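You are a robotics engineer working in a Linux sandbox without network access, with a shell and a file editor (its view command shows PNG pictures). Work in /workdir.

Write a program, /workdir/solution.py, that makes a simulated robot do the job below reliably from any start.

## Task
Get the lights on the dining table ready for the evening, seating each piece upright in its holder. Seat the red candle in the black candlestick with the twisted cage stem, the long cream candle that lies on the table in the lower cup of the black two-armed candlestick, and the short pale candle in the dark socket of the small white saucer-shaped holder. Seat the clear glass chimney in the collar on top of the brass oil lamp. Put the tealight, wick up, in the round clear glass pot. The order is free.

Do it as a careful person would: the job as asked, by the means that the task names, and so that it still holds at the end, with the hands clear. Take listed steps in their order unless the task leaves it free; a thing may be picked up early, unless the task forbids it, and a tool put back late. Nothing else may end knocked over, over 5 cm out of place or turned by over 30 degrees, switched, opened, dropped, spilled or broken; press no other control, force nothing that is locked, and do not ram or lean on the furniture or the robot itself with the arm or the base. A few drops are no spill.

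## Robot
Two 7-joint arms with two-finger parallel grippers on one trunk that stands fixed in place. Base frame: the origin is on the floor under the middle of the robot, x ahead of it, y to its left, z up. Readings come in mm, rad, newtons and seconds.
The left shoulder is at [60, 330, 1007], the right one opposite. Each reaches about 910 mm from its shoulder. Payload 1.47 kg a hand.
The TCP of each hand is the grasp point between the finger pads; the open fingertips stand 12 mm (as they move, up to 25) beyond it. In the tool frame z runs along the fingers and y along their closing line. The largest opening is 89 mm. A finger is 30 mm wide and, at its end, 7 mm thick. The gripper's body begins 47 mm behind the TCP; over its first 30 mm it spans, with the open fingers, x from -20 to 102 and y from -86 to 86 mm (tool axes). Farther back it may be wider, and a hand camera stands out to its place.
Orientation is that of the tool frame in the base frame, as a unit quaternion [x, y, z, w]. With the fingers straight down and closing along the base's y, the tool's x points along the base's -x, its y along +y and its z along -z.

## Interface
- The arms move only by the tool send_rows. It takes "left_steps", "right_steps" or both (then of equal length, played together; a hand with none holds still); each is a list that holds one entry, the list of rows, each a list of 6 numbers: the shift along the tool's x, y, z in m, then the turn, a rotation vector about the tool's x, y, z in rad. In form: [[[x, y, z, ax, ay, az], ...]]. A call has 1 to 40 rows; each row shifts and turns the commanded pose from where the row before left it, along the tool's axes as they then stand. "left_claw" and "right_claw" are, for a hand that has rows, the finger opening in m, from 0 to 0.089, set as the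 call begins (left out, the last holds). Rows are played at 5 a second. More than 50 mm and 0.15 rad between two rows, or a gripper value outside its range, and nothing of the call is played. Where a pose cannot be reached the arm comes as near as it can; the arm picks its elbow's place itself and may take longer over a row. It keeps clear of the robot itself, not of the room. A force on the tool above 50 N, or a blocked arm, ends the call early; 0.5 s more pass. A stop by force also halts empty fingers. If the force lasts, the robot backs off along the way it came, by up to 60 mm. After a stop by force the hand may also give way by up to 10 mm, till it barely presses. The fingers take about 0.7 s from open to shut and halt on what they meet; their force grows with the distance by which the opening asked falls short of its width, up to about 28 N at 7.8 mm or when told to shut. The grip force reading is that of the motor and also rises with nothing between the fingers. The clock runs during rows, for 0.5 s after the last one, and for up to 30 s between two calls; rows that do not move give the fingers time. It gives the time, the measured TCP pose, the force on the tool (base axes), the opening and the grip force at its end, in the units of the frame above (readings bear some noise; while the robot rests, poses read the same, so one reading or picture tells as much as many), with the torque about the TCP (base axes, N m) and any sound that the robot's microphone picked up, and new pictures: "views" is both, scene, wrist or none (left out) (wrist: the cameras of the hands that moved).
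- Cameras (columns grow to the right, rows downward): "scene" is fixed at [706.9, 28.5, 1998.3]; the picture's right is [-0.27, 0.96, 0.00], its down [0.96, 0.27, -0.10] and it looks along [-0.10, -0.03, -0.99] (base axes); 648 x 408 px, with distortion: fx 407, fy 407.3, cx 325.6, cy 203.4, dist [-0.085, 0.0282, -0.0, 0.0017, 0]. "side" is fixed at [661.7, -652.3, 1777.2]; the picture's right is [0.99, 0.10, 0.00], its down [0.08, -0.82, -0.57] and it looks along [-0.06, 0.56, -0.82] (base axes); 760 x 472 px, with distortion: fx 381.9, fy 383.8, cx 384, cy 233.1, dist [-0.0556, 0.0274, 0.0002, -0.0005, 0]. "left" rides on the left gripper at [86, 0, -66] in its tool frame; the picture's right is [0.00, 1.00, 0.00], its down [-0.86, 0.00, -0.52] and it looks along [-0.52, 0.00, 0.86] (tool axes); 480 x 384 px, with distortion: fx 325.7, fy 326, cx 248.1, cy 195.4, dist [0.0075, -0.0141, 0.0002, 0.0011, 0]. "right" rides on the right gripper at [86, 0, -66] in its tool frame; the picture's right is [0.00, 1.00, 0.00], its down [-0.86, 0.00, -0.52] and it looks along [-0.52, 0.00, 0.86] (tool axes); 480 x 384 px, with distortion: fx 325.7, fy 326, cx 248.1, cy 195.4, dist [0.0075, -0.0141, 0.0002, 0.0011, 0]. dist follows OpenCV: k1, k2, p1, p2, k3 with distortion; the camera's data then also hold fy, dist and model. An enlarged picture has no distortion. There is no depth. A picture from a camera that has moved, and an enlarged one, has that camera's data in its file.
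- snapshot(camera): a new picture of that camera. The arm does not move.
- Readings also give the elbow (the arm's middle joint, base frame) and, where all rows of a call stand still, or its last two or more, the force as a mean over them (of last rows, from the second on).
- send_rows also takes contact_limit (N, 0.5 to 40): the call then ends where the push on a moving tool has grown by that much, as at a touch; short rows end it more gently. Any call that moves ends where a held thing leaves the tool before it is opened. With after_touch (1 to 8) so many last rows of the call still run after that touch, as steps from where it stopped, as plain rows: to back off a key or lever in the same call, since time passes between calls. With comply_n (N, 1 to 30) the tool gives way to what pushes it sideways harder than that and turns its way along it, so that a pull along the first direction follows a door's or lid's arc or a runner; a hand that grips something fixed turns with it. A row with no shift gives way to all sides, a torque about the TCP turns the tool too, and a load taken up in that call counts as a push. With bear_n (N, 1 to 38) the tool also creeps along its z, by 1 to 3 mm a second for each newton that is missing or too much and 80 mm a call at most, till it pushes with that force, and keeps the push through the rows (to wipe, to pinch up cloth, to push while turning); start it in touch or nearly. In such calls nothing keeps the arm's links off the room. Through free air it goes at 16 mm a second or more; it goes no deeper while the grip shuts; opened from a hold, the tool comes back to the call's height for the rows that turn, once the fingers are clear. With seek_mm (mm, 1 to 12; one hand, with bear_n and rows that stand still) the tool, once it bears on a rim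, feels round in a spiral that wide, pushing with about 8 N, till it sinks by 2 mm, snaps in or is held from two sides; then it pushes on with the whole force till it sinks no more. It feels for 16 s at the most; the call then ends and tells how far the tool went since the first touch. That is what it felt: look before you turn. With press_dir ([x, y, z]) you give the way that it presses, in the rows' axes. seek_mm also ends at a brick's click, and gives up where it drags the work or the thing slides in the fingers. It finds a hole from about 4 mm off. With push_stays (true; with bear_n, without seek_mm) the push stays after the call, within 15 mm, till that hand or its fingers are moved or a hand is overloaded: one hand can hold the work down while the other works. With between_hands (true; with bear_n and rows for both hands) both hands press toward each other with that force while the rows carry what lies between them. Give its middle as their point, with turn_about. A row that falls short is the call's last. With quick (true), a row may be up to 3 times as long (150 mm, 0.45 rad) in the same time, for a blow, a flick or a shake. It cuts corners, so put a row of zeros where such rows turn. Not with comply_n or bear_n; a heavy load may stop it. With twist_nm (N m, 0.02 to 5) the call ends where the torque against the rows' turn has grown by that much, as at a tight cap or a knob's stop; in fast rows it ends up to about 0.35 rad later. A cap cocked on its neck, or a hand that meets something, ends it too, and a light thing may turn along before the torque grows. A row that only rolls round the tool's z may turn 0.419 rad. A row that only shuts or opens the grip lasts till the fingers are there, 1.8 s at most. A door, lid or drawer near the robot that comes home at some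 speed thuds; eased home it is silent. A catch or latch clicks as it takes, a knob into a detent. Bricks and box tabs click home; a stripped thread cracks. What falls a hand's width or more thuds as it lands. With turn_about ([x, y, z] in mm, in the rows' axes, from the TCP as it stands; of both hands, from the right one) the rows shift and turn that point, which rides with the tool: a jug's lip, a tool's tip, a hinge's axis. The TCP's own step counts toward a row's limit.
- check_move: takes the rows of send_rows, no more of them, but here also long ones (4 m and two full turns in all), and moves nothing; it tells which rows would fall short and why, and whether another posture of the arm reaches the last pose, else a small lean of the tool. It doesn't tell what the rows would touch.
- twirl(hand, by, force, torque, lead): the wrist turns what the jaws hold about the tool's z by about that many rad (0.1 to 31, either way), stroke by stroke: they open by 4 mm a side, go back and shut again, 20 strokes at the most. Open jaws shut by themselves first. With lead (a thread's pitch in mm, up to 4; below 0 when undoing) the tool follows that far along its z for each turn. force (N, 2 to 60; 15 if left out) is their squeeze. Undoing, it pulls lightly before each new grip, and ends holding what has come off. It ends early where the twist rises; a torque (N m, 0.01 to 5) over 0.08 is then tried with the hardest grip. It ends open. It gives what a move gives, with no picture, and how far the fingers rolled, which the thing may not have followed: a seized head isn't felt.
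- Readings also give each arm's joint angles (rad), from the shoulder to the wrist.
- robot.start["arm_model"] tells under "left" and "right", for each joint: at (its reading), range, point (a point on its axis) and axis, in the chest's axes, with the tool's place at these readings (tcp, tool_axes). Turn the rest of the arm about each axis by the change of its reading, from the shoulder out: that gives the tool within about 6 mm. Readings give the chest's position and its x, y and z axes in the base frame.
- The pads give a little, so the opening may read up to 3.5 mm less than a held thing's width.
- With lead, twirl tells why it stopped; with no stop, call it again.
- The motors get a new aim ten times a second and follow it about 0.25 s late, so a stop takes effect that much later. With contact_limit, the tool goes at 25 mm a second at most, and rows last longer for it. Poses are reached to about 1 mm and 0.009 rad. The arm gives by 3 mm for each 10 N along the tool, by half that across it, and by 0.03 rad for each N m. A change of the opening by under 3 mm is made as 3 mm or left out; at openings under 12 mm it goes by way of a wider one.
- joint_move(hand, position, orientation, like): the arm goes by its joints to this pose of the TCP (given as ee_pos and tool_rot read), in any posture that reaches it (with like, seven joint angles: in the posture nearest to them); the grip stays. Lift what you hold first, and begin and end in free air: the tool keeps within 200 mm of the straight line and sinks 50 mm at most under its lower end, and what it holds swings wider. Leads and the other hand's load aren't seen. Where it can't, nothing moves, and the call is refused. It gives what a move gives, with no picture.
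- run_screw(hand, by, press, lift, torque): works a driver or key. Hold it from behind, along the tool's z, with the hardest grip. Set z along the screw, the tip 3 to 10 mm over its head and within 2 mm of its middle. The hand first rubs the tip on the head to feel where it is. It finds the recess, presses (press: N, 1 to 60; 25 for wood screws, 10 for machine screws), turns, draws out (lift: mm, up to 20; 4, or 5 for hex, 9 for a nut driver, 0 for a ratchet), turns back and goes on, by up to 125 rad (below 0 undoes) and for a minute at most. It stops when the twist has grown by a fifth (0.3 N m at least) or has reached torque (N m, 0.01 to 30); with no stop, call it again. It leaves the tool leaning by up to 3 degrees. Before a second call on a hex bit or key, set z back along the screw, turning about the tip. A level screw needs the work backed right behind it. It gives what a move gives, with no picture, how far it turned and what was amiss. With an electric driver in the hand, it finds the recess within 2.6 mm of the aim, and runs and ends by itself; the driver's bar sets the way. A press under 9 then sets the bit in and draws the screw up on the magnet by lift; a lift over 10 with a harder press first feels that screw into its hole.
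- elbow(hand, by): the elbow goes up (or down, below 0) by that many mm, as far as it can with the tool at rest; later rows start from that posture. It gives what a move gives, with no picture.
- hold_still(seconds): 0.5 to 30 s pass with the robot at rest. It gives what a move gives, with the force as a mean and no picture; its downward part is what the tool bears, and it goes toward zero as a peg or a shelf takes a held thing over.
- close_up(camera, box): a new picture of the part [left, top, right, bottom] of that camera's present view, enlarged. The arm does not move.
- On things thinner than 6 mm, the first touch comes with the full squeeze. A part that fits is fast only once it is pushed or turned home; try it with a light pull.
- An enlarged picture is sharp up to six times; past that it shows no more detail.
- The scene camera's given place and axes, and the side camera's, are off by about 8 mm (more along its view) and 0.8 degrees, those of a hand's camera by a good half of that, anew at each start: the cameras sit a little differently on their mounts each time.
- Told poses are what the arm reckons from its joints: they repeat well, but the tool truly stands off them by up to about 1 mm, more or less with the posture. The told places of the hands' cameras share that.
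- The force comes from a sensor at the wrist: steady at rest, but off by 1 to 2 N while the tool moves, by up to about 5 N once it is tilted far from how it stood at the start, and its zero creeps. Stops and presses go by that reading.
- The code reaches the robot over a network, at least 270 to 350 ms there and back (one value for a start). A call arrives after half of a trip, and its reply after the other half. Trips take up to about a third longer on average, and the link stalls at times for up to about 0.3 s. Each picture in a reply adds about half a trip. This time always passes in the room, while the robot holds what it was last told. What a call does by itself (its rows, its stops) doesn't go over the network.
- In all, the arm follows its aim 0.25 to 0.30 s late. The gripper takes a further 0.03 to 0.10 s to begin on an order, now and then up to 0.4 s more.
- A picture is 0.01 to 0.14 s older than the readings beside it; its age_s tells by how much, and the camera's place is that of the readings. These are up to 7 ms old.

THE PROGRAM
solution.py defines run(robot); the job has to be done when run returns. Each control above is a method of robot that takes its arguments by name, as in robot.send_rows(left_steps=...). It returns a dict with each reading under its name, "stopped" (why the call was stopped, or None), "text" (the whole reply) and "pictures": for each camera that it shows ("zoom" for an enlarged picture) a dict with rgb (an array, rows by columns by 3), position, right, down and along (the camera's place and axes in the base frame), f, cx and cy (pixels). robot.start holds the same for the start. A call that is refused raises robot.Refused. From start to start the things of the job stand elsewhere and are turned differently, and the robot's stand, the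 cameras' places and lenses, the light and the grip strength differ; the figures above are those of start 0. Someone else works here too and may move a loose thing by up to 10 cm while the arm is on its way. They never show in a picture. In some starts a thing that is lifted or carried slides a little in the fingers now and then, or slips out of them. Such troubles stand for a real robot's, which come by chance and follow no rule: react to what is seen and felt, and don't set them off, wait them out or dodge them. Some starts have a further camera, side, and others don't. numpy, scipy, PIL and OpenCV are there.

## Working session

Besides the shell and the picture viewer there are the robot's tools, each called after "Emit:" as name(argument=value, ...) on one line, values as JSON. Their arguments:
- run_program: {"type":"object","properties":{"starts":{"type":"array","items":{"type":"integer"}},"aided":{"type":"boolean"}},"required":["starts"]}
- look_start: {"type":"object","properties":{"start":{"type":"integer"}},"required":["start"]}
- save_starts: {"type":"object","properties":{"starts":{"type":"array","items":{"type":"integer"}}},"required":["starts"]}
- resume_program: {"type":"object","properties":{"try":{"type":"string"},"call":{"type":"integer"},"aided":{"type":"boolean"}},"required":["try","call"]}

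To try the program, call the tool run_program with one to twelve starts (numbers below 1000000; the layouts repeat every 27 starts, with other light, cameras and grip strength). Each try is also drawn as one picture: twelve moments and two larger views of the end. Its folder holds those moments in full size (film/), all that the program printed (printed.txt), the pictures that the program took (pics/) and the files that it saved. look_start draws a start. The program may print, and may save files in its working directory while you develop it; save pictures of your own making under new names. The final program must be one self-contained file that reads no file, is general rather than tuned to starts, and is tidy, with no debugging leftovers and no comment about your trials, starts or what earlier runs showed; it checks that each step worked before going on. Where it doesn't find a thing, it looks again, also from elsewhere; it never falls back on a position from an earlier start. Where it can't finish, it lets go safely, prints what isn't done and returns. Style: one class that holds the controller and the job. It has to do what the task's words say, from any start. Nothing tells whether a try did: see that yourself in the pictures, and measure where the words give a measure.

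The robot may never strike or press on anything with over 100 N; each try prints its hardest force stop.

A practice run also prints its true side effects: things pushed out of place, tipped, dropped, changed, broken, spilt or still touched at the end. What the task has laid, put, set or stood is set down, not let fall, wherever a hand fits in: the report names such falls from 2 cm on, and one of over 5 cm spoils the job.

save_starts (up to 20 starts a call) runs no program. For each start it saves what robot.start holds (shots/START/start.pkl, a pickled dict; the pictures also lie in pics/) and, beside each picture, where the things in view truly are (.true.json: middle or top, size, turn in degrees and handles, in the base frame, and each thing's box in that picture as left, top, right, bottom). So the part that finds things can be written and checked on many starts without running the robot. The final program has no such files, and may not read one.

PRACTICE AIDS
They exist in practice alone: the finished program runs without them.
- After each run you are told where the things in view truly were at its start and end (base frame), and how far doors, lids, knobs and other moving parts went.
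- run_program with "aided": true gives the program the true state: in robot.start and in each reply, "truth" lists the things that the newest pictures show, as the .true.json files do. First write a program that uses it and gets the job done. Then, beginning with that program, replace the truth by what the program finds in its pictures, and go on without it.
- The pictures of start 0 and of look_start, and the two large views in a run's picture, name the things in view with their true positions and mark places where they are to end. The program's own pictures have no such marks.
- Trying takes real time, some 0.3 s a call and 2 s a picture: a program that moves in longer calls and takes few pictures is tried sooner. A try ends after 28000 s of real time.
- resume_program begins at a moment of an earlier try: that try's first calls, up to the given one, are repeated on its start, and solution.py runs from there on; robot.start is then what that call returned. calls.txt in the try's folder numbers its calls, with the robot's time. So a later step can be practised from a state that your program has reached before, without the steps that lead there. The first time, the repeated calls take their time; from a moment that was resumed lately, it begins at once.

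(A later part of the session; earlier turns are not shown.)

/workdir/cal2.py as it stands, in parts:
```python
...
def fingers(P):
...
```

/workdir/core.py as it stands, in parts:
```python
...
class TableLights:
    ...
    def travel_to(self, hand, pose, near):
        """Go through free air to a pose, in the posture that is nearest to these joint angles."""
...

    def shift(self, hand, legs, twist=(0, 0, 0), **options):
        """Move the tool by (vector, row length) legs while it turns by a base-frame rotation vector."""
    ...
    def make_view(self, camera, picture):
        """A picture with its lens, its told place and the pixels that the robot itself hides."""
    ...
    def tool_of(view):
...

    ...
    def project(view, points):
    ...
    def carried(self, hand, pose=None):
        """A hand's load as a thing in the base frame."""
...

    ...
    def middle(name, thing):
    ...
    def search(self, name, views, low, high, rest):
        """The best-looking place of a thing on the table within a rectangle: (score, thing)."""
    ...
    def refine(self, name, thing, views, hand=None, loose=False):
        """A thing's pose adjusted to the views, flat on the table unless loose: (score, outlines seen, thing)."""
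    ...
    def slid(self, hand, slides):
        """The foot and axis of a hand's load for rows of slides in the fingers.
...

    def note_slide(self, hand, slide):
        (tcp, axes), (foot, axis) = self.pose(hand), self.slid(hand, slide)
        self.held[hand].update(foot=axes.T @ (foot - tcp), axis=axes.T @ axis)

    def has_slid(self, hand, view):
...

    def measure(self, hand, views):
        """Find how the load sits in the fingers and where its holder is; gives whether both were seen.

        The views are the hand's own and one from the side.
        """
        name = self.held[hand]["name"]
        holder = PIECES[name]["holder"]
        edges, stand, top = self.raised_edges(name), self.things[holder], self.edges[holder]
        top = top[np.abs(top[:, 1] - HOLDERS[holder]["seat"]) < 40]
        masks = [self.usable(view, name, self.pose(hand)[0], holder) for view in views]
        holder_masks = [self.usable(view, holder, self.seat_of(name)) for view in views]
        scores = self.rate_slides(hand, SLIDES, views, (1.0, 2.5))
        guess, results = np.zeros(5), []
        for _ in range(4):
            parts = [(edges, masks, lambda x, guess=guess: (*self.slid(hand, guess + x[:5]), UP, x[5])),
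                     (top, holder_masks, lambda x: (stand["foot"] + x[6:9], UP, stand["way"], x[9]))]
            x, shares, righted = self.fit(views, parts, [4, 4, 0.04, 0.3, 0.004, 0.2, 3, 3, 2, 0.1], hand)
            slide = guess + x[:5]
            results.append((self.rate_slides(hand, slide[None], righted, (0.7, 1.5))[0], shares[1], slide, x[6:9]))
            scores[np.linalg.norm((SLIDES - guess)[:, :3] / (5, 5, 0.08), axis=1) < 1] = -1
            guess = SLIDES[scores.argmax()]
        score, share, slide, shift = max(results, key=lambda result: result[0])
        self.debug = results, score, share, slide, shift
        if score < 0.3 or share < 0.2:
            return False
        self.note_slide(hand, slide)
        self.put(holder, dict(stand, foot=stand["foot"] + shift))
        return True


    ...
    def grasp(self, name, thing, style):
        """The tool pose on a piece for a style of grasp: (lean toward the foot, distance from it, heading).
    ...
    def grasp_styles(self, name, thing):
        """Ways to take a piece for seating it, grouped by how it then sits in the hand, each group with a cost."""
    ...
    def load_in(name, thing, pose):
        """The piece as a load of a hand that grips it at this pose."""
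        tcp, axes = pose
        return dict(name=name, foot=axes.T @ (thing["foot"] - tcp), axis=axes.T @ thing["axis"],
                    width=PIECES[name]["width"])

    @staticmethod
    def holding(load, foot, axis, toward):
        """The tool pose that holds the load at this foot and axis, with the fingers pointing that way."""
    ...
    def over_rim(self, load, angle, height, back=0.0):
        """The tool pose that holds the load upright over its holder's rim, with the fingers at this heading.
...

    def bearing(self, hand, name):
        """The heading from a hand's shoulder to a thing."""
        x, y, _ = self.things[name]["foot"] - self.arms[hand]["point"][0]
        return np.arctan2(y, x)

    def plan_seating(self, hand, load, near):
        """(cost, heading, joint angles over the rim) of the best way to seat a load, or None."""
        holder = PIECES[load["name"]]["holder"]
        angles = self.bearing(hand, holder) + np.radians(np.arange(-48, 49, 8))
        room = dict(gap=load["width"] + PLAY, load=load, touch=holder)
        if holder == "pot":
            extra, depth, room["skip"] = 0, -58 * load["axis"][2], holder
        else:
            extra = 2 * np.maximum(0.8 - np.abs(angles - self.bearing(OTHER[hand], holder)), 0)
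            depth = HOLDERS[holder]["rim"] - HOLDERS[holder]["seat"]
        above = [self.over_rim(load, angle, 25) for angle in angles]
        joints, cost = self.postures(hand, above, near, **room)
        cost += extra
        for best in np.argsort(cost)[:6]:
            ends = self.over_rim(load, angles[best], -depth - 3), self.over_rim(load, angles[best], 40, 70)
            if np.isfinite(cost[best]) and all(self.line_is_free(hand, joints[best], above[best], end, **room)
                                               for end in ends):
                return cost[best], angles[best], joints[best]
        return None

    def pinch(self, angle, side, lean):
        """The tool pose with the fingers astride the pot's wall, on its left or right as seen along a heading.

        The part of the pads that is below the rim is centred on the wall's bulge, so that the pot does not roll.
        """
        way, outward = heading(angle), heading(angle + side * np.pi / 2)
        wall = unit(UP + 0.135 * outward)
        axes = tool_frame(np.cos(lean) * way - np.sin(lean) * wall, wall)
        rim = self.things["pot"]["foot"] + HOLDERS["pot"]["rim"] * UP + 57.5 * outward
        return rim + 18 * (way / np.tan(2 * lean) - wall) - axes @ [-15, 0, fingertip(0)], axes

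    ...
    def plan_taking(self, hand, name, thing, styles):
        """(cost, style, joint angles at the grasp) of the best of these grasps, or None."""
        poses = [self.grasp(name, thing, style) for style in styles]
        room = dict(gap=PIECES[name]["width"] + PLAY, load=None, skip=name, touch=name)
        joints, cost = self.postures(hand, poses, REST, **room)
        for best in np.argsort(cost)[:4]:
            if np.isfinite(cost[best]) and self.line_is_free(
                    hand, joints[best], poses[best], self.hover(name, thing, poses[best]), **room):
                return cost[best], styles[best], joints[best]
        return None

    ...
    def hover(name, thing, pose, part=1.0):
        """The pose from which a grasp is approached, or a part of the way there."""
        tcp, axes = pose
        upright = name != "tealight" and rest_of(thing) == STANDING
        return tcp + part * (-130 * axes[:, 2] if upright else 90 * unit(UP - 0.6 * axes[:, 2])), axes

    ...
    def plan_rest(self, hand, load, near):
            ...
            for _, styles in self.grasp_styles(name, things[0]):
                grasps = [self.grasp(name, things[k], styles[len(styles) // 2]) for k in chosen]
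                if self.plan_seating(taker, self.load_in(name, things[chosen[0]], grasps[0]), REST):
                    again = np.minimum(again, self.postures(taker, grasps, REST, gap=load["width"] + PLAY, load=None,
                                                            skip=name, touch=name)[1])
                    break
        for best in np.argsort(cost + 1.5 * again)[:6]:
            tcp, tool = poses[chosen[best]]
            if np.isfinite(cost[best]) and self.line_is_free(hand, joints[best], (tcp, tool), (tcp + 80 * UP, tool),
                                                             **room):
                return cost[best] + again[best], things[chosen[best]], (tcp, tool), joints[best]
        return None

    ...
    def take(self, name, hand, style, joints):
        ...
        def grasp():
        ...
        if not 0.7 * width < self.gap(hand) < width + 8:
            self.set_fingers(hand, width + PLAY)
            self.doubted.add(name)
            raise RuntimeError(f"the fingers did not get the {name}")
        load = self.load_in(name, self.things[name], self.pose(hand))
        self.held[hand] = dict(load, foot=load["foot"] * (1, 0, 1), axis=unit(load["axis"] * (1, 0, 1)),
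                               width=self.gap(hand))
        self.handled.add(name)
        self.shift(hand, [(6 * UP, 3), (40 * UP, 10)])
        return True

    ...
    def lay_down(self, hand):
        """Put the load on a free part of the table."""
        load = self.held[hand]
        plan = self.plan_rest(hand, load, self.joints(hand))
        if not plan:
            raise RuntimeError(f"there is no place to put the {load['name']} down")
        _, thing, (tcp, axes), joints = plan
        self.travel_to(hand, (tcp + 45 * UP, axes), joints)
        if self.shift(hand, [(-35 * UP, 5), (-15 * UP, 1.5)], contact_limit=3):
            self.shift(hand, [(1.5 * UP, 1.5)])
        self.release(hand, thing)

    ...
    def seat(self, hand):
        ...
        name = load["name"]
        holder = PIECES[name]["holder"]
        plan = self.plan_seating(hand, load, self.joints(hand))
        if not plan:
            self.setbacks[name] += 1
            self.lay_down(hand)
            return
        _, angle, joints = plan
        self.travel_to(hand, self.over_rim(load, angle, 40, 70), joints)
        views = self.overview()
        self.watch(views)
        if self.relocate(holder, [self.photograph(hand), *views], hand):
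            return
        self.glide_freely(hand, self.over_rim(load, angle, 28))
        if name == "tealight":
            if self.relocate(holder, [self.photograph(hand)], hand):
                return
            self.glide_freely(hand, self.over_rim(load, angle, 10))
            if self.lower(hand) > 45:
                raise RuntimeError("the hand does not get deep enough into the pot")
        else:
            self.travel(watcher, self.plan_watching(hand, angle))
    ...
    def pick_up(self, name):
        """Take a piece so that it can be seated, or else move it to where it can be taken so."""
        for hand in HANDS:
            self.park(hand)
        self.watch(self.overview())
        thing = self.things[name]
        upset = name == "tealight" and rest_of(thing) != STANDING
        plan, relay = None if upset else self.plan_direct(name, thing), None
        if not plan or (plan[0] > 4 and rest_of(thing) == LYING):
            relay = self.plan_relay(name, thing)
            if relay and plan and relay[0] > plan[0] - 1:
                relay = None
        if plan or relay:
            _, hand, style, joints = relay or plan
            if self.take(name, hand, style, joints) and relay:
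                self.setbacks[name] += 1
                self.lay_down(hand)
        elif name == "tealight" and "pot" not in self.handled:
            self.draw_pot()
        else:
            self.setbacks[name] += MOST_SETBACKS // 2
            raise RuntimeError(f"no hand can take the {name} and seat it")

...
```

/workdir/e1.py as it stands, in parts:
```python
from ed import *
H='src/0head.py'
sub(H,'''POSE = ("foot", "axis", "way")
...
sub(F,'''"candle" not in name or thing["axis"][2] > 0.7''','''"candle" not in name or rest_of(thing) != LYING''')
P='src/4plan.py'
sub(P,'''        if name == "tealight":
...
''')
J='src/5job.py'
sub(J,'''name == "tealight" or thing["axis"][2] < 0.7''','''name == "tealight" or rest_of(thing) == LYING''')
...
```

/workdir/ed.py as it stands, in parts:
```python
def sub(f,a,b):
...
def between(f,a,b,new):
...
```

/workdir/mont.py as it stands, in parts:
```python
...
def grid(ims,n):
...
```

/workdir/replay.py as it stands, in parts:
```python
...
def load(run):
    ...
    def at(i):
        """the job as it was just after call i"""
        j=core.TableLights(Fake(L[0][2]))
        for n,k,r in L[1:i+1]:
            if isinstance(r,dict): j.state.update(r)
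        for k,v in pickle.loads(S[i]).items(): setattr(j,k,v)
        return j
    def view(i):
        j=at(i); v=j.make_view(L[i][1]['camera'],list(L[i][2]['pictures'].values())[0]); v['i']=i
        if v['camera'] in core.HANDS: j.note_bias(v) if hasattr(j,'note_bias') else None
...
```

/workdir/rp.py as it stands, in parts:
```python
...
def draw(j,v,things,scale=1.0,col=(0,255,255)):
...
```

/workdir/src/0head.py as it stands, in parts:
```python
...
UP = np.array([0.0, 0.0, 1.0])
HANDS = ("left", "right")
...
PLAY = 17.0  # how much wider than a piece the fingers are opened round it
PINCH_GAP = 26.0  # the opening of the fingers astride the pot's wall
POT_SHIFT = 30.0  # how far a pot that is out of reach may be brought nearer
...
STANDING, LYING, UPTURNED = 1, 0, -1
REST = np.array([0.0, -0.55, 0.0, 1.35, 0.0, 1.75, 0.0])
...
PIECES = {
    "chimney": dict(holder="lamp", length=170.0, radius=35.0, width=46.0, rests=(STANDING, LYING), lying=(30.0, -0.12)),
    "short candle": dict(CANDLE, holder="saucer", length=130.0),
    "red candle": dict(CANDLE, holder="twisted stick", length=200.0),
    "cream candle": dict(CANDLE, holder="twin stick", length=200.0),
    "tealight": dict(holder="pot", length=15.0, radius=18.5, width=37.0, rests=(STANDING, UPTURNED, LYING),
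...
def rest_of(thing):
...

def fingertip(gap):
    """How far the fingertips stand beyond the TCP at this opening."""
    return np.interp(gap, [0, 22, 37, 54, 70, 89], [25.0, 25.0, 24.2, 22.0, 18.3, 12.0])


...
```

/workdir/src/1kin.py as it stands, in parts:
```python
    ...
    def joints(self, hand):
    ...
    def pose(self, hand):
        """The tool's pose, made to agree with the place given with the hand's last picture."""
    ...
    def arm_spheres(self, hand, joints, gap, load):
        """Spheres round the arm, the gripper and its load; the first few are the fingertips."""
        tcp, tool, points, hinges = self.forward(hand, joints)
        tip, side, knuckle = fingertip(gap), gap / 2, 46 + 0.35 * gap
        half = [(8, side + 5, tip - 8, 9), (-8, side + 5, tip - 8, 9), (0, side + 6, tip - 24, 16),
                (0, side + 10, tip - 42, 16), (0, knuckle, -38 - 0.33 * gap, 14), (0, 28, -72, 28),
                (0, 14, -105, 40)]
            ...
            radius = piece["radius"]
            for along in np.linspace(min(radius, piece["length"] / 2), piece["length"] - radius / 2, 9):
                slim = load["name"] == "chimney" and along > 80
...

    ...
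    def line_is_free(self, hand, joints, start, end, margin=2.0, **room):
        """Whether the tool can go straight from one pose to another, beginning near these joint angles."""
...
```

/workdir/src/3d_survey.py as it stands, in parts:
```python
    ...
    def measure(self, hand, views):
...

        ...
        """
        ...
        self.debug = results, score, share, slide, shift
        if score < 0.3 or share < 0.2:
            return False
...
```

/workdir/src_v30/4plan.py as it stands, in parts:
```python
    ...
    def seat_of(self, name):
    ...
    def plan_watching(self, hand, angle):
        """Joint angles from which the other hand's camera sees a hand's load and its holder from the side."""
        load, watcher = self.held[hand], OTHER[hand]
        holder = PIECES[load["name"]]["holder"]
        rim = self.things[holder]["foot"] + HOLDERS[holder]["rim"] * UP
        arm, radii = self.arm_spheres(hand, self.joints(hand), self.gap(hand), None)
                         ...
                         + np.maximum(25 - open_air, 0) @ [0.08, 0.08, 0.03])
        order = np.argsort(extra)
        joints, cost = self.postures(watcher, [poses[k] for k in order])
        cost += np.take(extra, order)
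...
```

View /workdir/v/m.png

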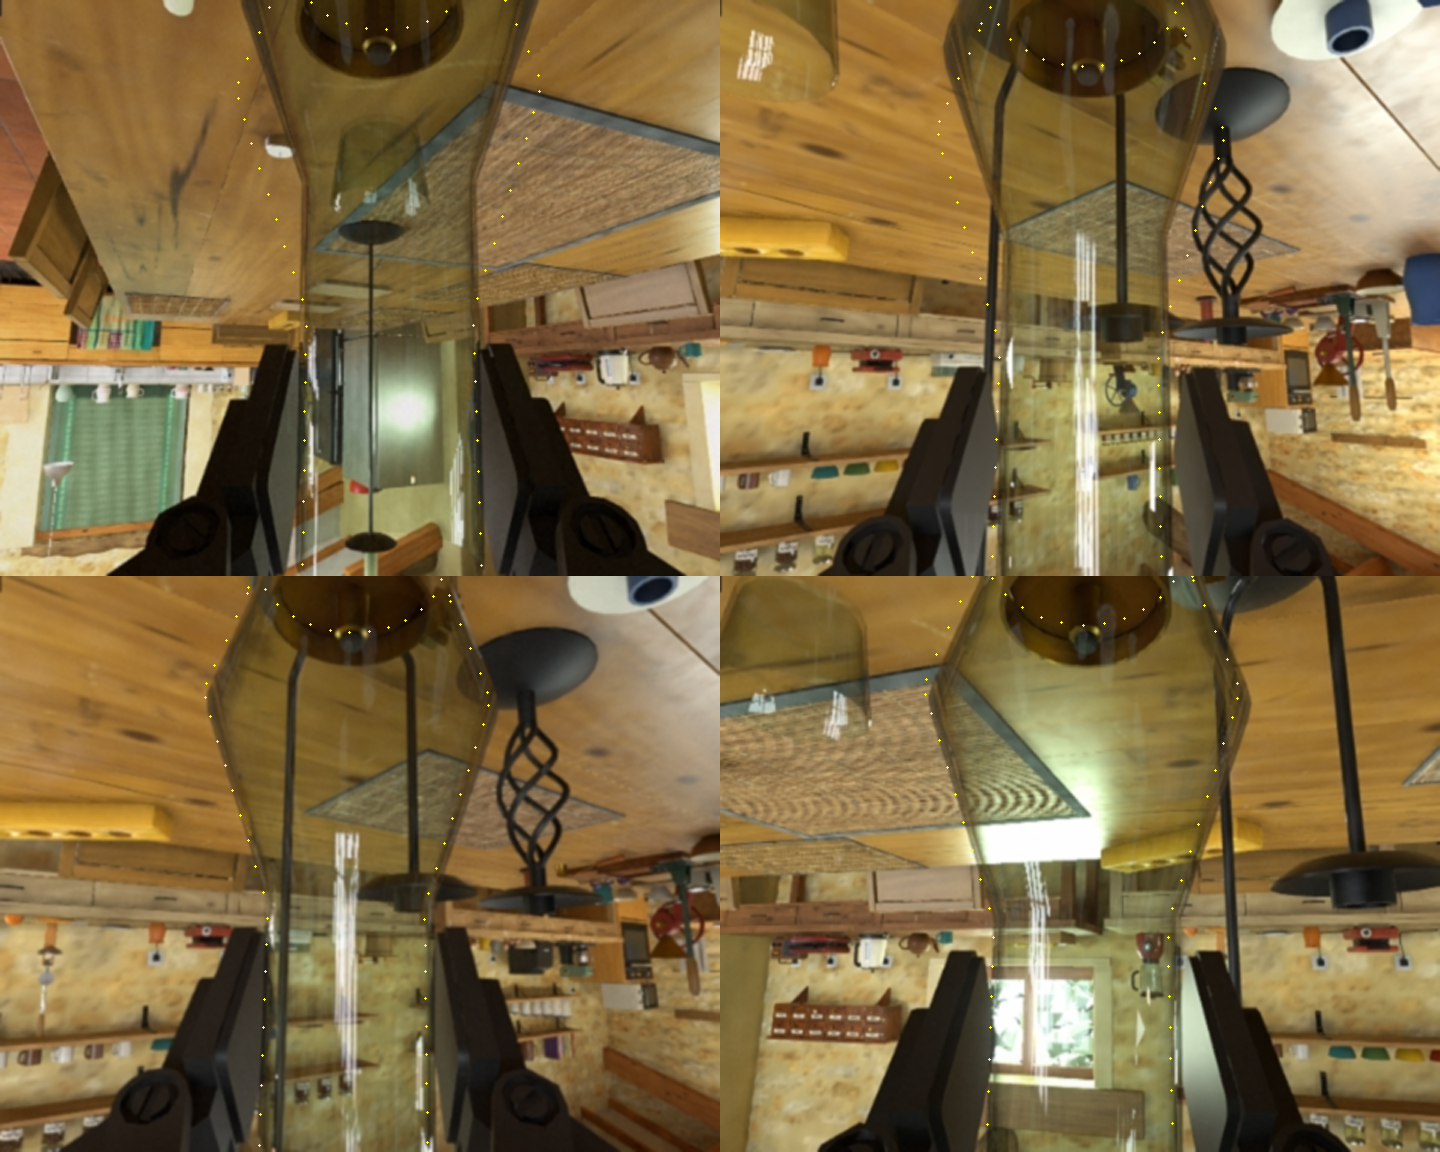

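```bash
cd /workdir && python3 - <<'E'
import glob,re,numpy as np
R={}
for f in sorted(glob.glob('runs/*/dev.txt')):
    n=None; first=False
    for l in open(f):
        m=re.search(r'\] take (\w+(?: candle)?)',l)
        if m: n=m[1]; first=True
        if ' measure ' in l and n:
            try: s=np.array(re.findall(r'\[([^\[\]]*)\]',l)[2].split(),float)
            except Exception: continue
            R.setdefault((n,first),[]).append(s)
            if abs(s[0])>8 or abs(s[1])>6 or abs(s[2])>.12: print(f[5:-8],n,first,s,l[l.index('| off'):].strip()[:70])
            first=False
for k,v in R.items(): v=np.array(v); print(k,len(v),np.median(v,0),np.percentile(np.abs(v),90,0).round(2))
E
cat b.txt
```

```text
017_start7 chimney True [26.89  2.89  0.28] | off [-16.42  33.64  17.53] err [-0.7 -0.8  2.1] 15 [0.3 0.8 0.8]
018_start15 chimney True [22.54 -1.55  0.26] | off [-25.39 -25.88  21.69] err [-1.2 -2.   0.2] 15 [-1.2 -2.1 -0.8]
031_start125 chimney True [ 2.629e+01 -1.266e+01  2.000e-02] | off [-2.61  1.65 39.77] err [ 23.3 -15.8  33.7] 25 [ 2.2  0.2 -1.1]
100 n 2390 med 0.15 tab 758.5 sceneoff 32 | 0.98/1.2 0.64/1.6 0.65/1.6 0.55/1.0 0.94/0.6 1.00/0.7 1.00/0.9 0.99/0.9 0.70/1.4 0.80/1.2
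101 n 2848 med 0.13 tab 760.6 sceneoff 18 | 0.98/0.3 0.68/0.4 0.61/1.3 0.55/1.2 0.97/1.8 1.00/1.5 1.00/1.4 1.00/2.7 0.63/2.4 0.84/0.5
102 n 2820 med 0.14 tab 759.2 sceneoff 10 | 0.97/1.2 0.70/1.1 0.61/1.3 0.52/1.0 0.99/1.4 1.00/1.4 1.00/1.5 1.00/1.9 0.63/1.4 0.73/1.4
103 n 2355 med 0.15 tab 759.8 sceneoff 14 | 0.98/1.4 0.73/0.8 0.60/1.2 0.56/1.0 0.99/1.3 1.00/1.4 0.98/2.0 0.99/1.9 0.61/1.5 0.77/1.6
104 n 2481 med 0.15 tab 759.1 sceneoff 13 | 0.98/0.5 0.71/0.7 0.67/0.8 0.57/0.3 0.97/0.4 1.00/0.1 1.00/0.8 0.99/0.4 0.64/0.7 0.85/0.4Traceback (most recent call last):
  File "<stdin>", line 14, in <module>
ValueError: setting an array element with a sequence. The requested array has an inhomogeneous shape after 1 dimensions. The detected shape was (46,) + inhomogeneous part.
```

```bash
cd /workdir && python3 - <<'E'
from ed import *
between('src/3d_survey.py','    def note_slide','    def measure(self','')
sub('src/3d_survey.py','''        self.note_slide(hand, slide)
''','''        (tcp, axes), (foot, axis) = self.pose(hand), self.slid(hand, slide)
        self.held[hand].update(foot=axes.T @ (foot - tcp), axis=axes.T @ axis, sag=0.0)
''')
sub('src/0head.py','''PINCH_GAP =''','''SAG = 50.0  # how far a piece that is taken standing may slide down in the fingers unseen
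PINCH_GAP =''')
sub('src/1kin.py','''            for along in np.linspace(min(radius, piece["length"] / 2), piece["length"] - radius / 2, 9):''',
'''            for along in np.linspace(min(radius, piece["length"] / 2) - load["sag"], piece["length"] - radius / 2, 9):''')
sub('src/4plan.py','''                    width=PIECES[name]["width"])

    @staticmethod
    def holding''','''                    width=PIECES[name]["width"], sag=SAG * hangs(name, thing))

    @staticmethod
    def holding''')
sub('src/0head.py','''def fingertip(gap):''','''def hangs(name, thing):
    """Whether a piece is long and stands, so that it is gripped from the side and then hangs from the fingers."""
    return name != "tealight" and rest_of(thing) == STANDING


def fingertip(gap):''')
sub('src/4plan.py','''        upright = name != "tealight" and rest_of(thing) == STANDING
        return tcp + part * (-130 * axes[:, 2] if upright else''','''        return tcp + part * (-130 * axes[:, 2] if hangs(name, thing) else''')
sub('src/4plan.py','''    def bearing(self''','''    def before_rim(self, load, angle):
        """The tool pose from which a holder is approached."""
        return self.over_rim(load, angle, 40 + load["sag"], 70 + load["sag"])

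    def bearing(self''')
sub('src/4plan.py','self.over_rim(load, angle, 25) for angle','self.over_rim(load, angle, 25 + load["sag"]) for angle')
sub('src/4plan.py','self.over_rim(load, angles[best], 40, 70)','self.before_rim(load, angles[best])')
sub('src/4plan.py','''            if np.isfinite(cost[best]) and self.line_is_free(
                    hand, joints[best], poses[best], self.hover(name, thing, poses[best]), **room):
''','''            tcp, axes = poses[best]
            ends = self.hover(name, thing, poses[best]), (tcp + (LIFT + SAG * hangs(name, thing)) * UP, axes)
            if np.isfinite(cost[best]) and all(self.line_is_free(hand, joints[best], poses[best], end, **room)
                                               for end in ends):
''')
sub('src/4plan.py','''            if np.isfinite(cost[best]) and self.line_is_free(hand, joints[best], (tcp, tool), (tcp + 80 * UP, tool),
                                                             **room):''','''            above = tcp + (80 + load["sag"]) * UP, tool
            if np.isfinite(cost[best]) and self.line_is_free(hand, joints[best], (tcp, tool), above, **room):''')
sub('src/0head.py','''SAG = 50.0''','''LIFT = 46.0  # how far a piece is lifted straight up from the table
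SAG = 50.0''')
sub('src/5job.py','[(6 * UP, 3), (40 * UP, 10)]','[(6 * UP, 3), ((LIFT - 6 + load["sag"]) * UP, 10)]')
sub('src/5job.py','''        self.travel_to(hand, (tcp + 45 * UP, axes), joints)
        if self.shift(hand, [(-35 * UP, 5), (-15 * UP, 1.5)], contact_limit=3):''','''        self.travel_to(hand, (tcp + (LIFT + load["sag"]) * UP, axes), joints)
        if self.shift(hand, [((10 - LIFT - load["sag"]) * UP, 4), (-15 * UP, 1.5)], contact_limit=3):''')
sub('src/5job.py','self.over_rim(load, angle, 40, 70)','self.before_rim(load, angle)')
sub('src/5job.py','self.over_rim(load, angle, 28))','self.over_rim(load, angle, 28 + load["sag"]))')
sub('src/5job.py','''elif name == "tealight" and "pot" not in self.handled:''','''elif name == "tealight" and "pot" not in self.handled and not self.can_seat(name):''')
sub('src/4plan.py','''    def pinch(self''','''    def can_seat(self, name):
        """Whether a hand could seat a piece, wherever it had got it from."""
        thing = dict(self.things[name], axis=UP)
        return any(self.plan_seating(hand, self.load_in(name, thing, self.grasp(name, thing, styles[0])), REST)
                   for hand, (_, styles) in product(HANDS, self.grasp_styles(name, thing)))

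    def pinch(self''')
sub('replay.py',"        for k,v in pickle.loads(S[i]).items(): setattr(j,k,v)\n","        for k,v in pickle.loads(S[i]).items(): setattr(j,k,v)\n        for l in j.held.values():\n            if l: l.setdefault('sag',0.)\n")
E
python3 build.py; awk 'length>120' final.py; cat > t40.py <<'E'
"""first measure of each held long piece, against the truth"""
from replay import *
from core import *
import time
np.set_printoptions(precision=2,suppress=True,linewidth=200)
for d in sorted(sum((glob.glob('runs/'+a) for a in sys.argv[2:]),[])):
    if not os.path.exists(d+'/states.pkl') or not os.path.exists(d+'/dev.txt'): continue
    L,at,view=load(d[5:]); o=d[5:]; seen=set()
    for l in open(d+'/dev.txt'):
        if ' measure ' not in l: continue
        i=int(l[1:].split()[0]); j=at(i); h=[h for h in HANDS if j.held[h]][0]; n=j.held[h]['name']
        if n in seen or sys.argv[1] not in n: continue
        seen.add(n); V=[view(i-1),view(i)]
        for v in V:
            if v['camera']==h:
                tcp,axes=j.tool_of(v); j.bias[h]=(tcp-j.state[h+'_ee_pos'],(Rotation.from_matrix(axes)*Rotation.from_quat(j.state[h+'_tool_rot']).inv()).as_matrix())
        t=time.time(); r=j.measure(h,V); m=j.middle(n,j.carried(h)); T=[x for k in (i-1,i) for x in L[k][2].get('truth',[]) if 'centre' in x and ('chimney' in x['name'] or x['name'].endswith('candle'))]
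        if not T: continue
        b=min(T,key=lambda x:np.linalg.norm(x['centre']-m))
        o+=f" | {n[:3]} {r} {np.array([q[0] for q in j.debug[0]])} {j.debug[3][:3]} err {np.linalg.norm(m-b['centre']):.1f} tilt {np.degrees(np.arccos(j.carried(h)['axis'][2])):.0f}/{b['tilt']} {time.time()-t:.0f}s"
    if seen: print(o,flush=True)
E
OMP_NUM_THREADS=1 timeout 570 python3 t40.py chimney '031_*' '01[5-9]_*'
```

```text
015_start0 | chi True [0.58 0.62 0.58 0.62] [-2.47 -4.76  0.01] err 2.5 tilt 0/1 3s
015_start1 | chi True [0.6  0.74 0.72 0.62] [-2.69 -3.6  -0.01] err 3.0 tilt 1/1 3s
015_start2 | chi True [0.55 0.62 0.54 0.62] [-2.12 -5.57 -0.01] err 2.6 tilt 1/1 3s
015_start3 | chi True [0.64 0.63 0.6  0.64] [-2.66 -0.63  0.01] err 2.4 tilt 1/0 3s
017_start1 | chi True [0.61 0.61 0.69 0.61] [-2.8  -2.8  -0.01] err 3.8 tilt 1/0 3s
017_start3 | chi True [0.6  0.66 0.6  0.61] [-2.74  0.85  0.01] err 2.7 tilt 1/0 3s
017_start4 | chi True [0.63 0.65 0.6  0.6 ] [-3.54 -1.86 -0.  ] err 2.8 tilt 0/1 4s
017_start5 | chi True [0.63 0.62 0.57 0.65] [-2.26 -0.66  0.  ] err 2.3 tilt 0/0 3s
017_start6 | chi True [0.58 0.57 0.59 0.59] [-2.68 -2.91  0.01] err 1.2 tilt 0/0 3s
017_start7 | chi True [0.04 0.31 0.29 0.24] [26.89  2.89  0.28] err 2.3 tilt 16/15 3s
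018_start10 | chi True [0.65 0.63 0.65 0.65] [-2.43 -1.95 -0.  ] err 1.6 tilt 0/1 4s
018_start11 | chi True [0.57 0.54 0.53 0.44] [-1.84 -2.08  0.01] err 2.2 tilt 0/0 3s
018_start12 | chi True [0.65 0.66 0.59 0.63] [-2.81 -0.75  0.01] err 1.8 tilt 1/0 4s
018_start13 | chi True [0.5  0.5  0.51 0.36] [-2.71 -1.73 -0.  ] err 2.4 tilt 0/0 4s
018_start14 | chi True [0.54 0.53 0.56 0.55] [-3.56 -2.03  0.01] err 2.4 tilt 1/0 4s
018_start15 | chi True [0.01 0.37 0.36 0.42] [22.54 -1.55  0.26] err 2.4 tilt 15/15 3s
018_start16 | chi True [0.55 0.64 0.64 0.63] [-1.47 -4.99 -0.02] err 2.2 tilt 1/0 3s
018_start17 | chi True [0.53 0.53 0.56 0.54] [-2.03 -1.86 -0.  ] err 1.3 tilt 0/1 3s
018_start8 | chi True [0.56 0.57 0.57 0.54] [-3.09 -3.37 -0.02] err 2.3 tilt 1/0 3s
018_start9 | chi True [0.53 0.56 0.55 0.49] [-3.09 -3.97 -0.01] err 2.8 tilt 1/0 3s
019_start15 | chi True [0.08 0.39 0.37 0.15] [-2.6  -4.96  0.01] err 2.5 tilt 1/1 3s
019_start18 | chi True [0.63 0.61 0.61 0.54] [-3.7  -2.38  0.01] err 1.9 tilt 0/0 3s
019_start19 | chi True [0.56 0.56 0.56 0.29] [-2.55 -3.58 -0.01] err 3.6 tilt 1/0 3s
019_start20 | chi True [0.54 0.54 0.44 0.53] [-2.88 -2.58 -0.01] err 2.0 tilt 0/0 4s
019_start21 | chi True [0.41 0.42 0.47 0.45] [-4.   -3.35 -0.01] err 2.6 tilt 1/0 3s
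019_start22 | chi True [0.58 0.65 0.65 0.6 ] [-3.15 -4.41 -0.02] err 3.2 tilt 1/0 3s
019_start23 | chi True [0.59 0.6  0.53 0.6 ] [-1.98  0.35  0.01] err 0.8 tilt 0/1 3s
019_start24 | chi True [0.48 0.52 0.48 0.32] [-3.8  -1.94  0.  ] err 2.8 tilt 0/1 3s
019_start25 | chi True [0.41 0.41 0.41 0.4 ] [-3.97 -4.37  0.  ] err 1.6 tilt 0/0 3s
019_start26 | chi True [0.42 0.46 0.4  0.42] [-1.84 -2.74 -0.01] err 2.9 tilt 1/0 3s
031_start125 | chi True [-0.01  0.36  0.35  0.28] [41.43  6.61  0.44] err 1.2 tilt 26/25 3s
031_start126 | chi True [0.57 0.57 0.58 0.55] [-1.27 -1.1   0.01] err 1.5 tilt 0/0 3s
```

```bash
cd /workdir && python3 - <<'E'
from ed import *
sub('src/3d_survey.py','if score < 0.3 or share < 0.2:','if score < 0.25 or share < 0.2:')
sub('src/4plan.py','''        order = np.argsort(extra)
''','''        extra += self.random.uniform(0, 1.5 * self.setbacks[load["name"]], len(extra))
        order = np.argsort(extra)
''')
sub('src/4plan.py','''        """Joint angles from which the other hand's camera sees a hand's load and its holder from the side."""''','''        """Joint angles from which the other hand's camera sees a hand's load and its holder from the side.

        After setbacks the place varies, for another background.
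        """''')
E
python3 build.py; ls runs/030_start125/pics/*.png | tail -62 | xargs -n1 basename | sed 's/.png//' | tr '\n' ' '; cat > t41.py <<'E'
from t33 import *
from rp import draw
L,at,view=load('031_start125'); j=at(31); d='runs/030_start125'
for h in HANDS: j.state[h+'_finger_gap']=88.9; j.state[h+'_joint angles']=REST+[-.15,0,0,0,0,0,0]
for n in list(PIECES)[1:]: j.things[n]=dict(foot=j.seat_of(n),axis=UP.copy(),way=UP)
j.things.pop('chimney')
pics=sorted(glob.glob(d+'/pics/*.png'))[-36:]; V=[]
for p in pics:
    J=json.load(open(p[:-3]+'json')); J['rgb']=cv2.imread(p)[...,::-1]; c=p.split('_')[-1][:-4]
    V.append(j.make_view('scene' if c=='zoom' else c,J))
if __name__=='__main__':
  for k in range(3):
    W=V[12*k:12*k+12]; s,t=j.search('chimney',W,(600,-300),(760,-100),LYING); print(k,s,t,j.middle('chimney',t)); r=j.refine('chimney',t,W); print(r,j.middle('chimney',r[2]))
    if k==0: t0=r[2]
  ims=[]
  for v in V:
    c=j.project(v,np.array([674,-190,786.])); sc=2.2*np.linalg.norm(v['at']-[674,-190,786.])/v['focal'][0]
    if 0<c[0]<v['rgb'].shape[1] and 0<c[1]<v['rgb'].shape[0]:
        im=draw(j,v,{'chimney':t0},sc); ims.append(cv2.warpAffine(im,np.array([[1,0,220-sc*c[0]],[0,1,220-sc*c[1]]]),(440,440)))
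  cv2.imwrite('v/m.png',grid(ims[:12],4))
E
python3 t41.py
```

```text
271_left 274_left 275_zoom 277_left 278_zoom 285_zoom 286_left 289_zoom 290_zoom 293_zoom 294_zoom 295_right 298_right 305_zoom 306_zoom 307_right 309_right 316_zoom 317_zoom 318_right 320_zoom 321_zoom 324_zoom 325_zoom 326_left 328_left 340_left 342_left 344_left 346_left 348_left 354_right 356_right 358_right 360_right 362_right 365_zoom 366_zoom 370_left 372_left 374_left 376_left 378_left 382_right 384_right 386_right 388_right 390_right 393_zoom 394_zoom 397_left 399_left 401_left 404_left 406_left 410_right 412_right 414_right 416_right 418_right 420_zoom 421_zoom 0 0.3732377218676137 {'foot': array([ 620.337, -130.506,  799.047]), 'axis': array([ 0.661, -0.741, -0.119]), 'way': array([ 0.665, -0.746,  0.   ])} [ 676.5  -193.5   788.92]
(np.float64(0.45483320267474064), np.float64(6.9714285714285715), {'foot': array([ 620.577, -125.101,  799.047]), 'axis': array([ 0.645, -0.754, -0.119]), 'way': array([ 0.65, -0.76,  0.  ])}) [ 675.441 -189.229  788.92 ]
1 0.4189985395956868 {'foot': array([ 620.752, -124.35 ,  799.047]), 'axis': array([ 0.638, -0.761, -0.119]), 'way': array([ 0.643, -0.766,  0.   ])} [ 675.   -189.    788.92]
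(np.float64(0.4894675468984372), np.float64(7.6761904761904765), {'foot': array([ 621.517, -123.979,  799.047]), 'axis': array([ 0.632, -0.766, -0.119]), 'way': array([ 0.637, -0.771,  0.   ])}) [ 675.263 -189.046  788.92 ]
2 0.4701434540863774 {'foot': array([ 620.337, -130.506,  799.047]), 'axis': array([ 0.661, -0.741, -0.119]), 'way': array([ 0.665, -0.746,  0.   ])} [ 676.5  -193.5   788.92]
(np.float64(0.4981975555419922), np.float64(6.184466019417476), {'foot': array([ 619.772, -125.639,  799.047]), 'axis': array([ 0.649, -0.752, -0.119]), 'way': array([ 0.653, -0.757,  0.   ])}) [ 674.916 -189.526  788.92 ]
```

View /workdir/v/m.png

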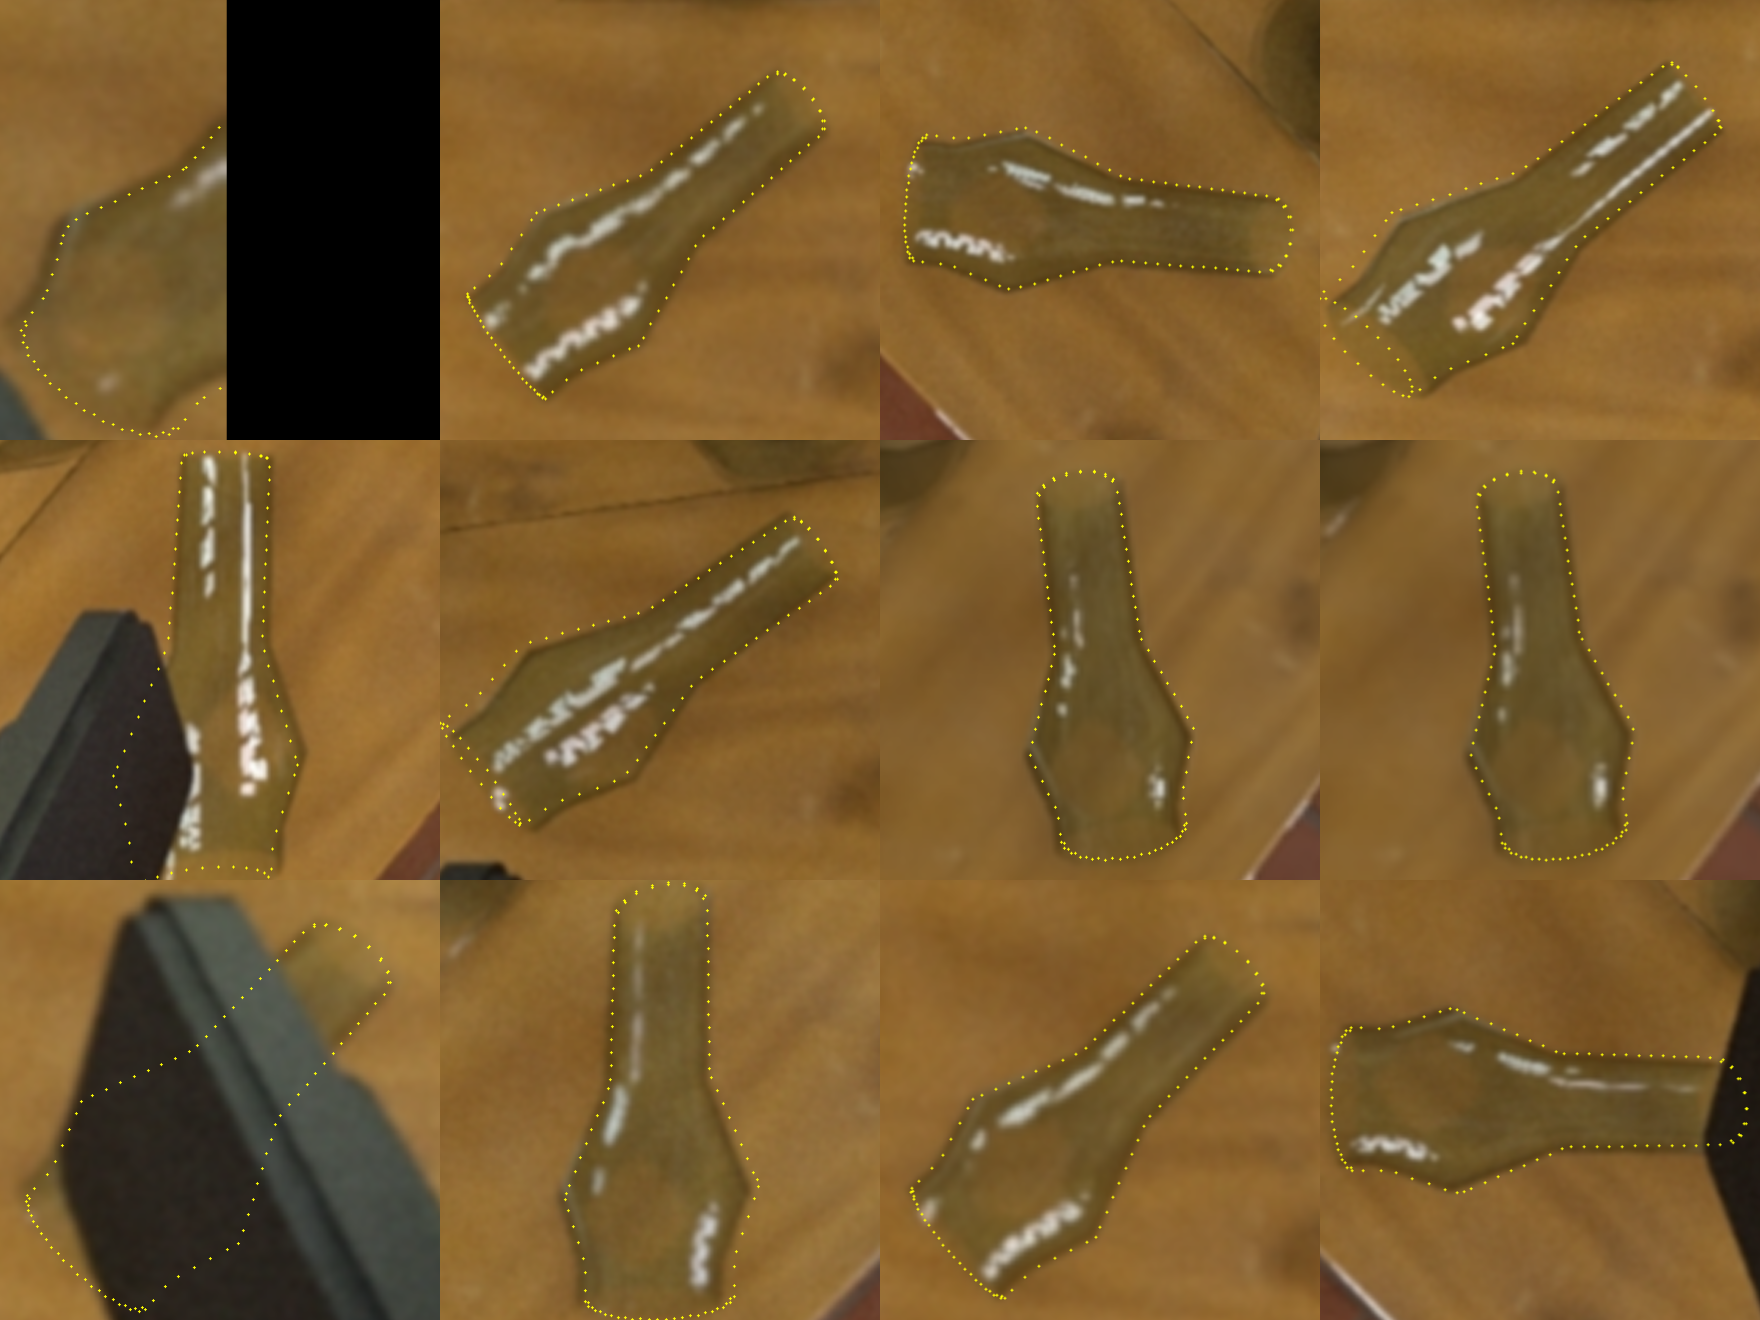

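```bash
cd /workdir && ls && ps aux | grep python | head && cat mode.txt && wc -l src/*.py && cat b.txt | tail -30
```

```text
__pycache__
a.txt
b.txt
base.py
build.py
cal.py
cal0.pkl
cal2.py
core.py
core_bg.py
core_v20.py
core_v21.py
dev.py
e1.py
ed.py
final.py
fing.pkl
fing.py
fing2.py
mc.py
mj.py
mlib.py
mode.txt
mont.py
mset.pkl
mset.py
off.py
pics
prof.py
rec.py
replay.py
rp.py
runs
shots
show.py
showlog.py
solution.py
solution_v23.py
solution_v30.py
src
src_v23
src_v30
start0
states.pkl
stub.py
t1.py
t10.py
t11.py
t12.py
t13.py
t14.py
t15.py
t16.py
t17.py
t18.py
t19.py
t2.py
t20.py
t21.py
t22.py
t23.py
t24.py
t25.py
t26.py
t27.py
t28.py
t29.py
t3.py
t30.py
t31.py
t32.py
t33.py
t34.py
t35.py
t36.py
t37.py
t38.py
t39.py
t4.py
t40.py
t41.py
t5.py
t6.py
t7.py
t8.py
t9.py
tab.py
v
agent    10863  0.0  0.0   4320  2640 ?        S    13:39   0:00 grep python
First
  155 src/0head.py
  240 src/1kin.py
   94 src/2move.py
   98 src/3a_view.py
  141 src/3b_cal.py
  362 src/3c_find.py
  135 src/3d_survey.py
  247 src/4plan.py
  252 src/5job.py
 1724 total
100 n 2390 med 0.15 tab 758.5 sceneoff 32 | 0.98/1.2 0.64/1.6 0.65/1.6 0.55/1.0 0.94/0.6 1.00/0.7 1.00/0.9 0.99/0.9 0.70/1.4 0.80/1.2
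101 n 2848 med 0.13 tab 760.6 sceneoff 18 | 0.98/0.3 0.68/0.4 0.61/1.3 0.55/1.2 0.97/1.8 1.00/1.5 1.00/1.4 1.00/2.7 0.63/2.4 0.84/0.5
102 n 2820 med 0.14 tab 759.2 sceneoff 10 | 0.97/1.2 0.70/1.1 0.61/1.3 0.52/1.0 0.99/1.4 1.00/1.4 1.00/1.5 1.00/1.9 0.63/1.4 0.73/1.4
103 n 2355 med 0.15 tab 759.8 sceneoff 14 | 0.98/1.4 0.73/0.8 0.60/1.2 0.56/1.0 0.99/1.3 1.00/1.4 0.98/2.0 0.99/1.9 0.61/1.5 0.77/1.6
104 n 2481 med 0.15 tab 759.1 sceneoff 13 | 0.98/0.5 0.71/0.7 0.67/0.8 0.57/0.3 0.97/0.4 1.00/0.1 1.00/0.8 0.99/0.4 0.64/0.7 0.85/0.4
105 n 2454 med 0.15 tab 760.0 sceneoff 11 | 0.98/0.2 0.74/0.5 0.70/0.5 0.55/0.9 0.97/1.0 0.99/1.4 1.00/0.8 0.99/1.8 0.68/1.9 0.83/0.4
106 n 2682 med 0.14 tab 758.6 sceneoff 9 | 0.99/1.1 0.69/1.2 0.63/2.4 0.56/1.1 0.93/1.0 1.00/1.2 0.99/0.8 0.99/0.9 0.71/1.3 0.86/0.9
107 n 3103 med 0.13 tab 758.2 sceneoff 13 | 0.98/1.7 0.68/2.0 0.63/1.7 0.57/1.4 0.99/1.3 1.00/1.6 1.00/1.1 1.00/1.9 0.82/1.8 0.72/1.7
108 n 2680 med 0.15 tab 758.5 sceneoff 12 | 0.98/1.7 0.68/2.0 0.63/1.8 0.58/1.3 0.97/1.1 0.98/1.2 1.00/1.4 0.99/1.3 0.73/1.6 0.81/1.3
```

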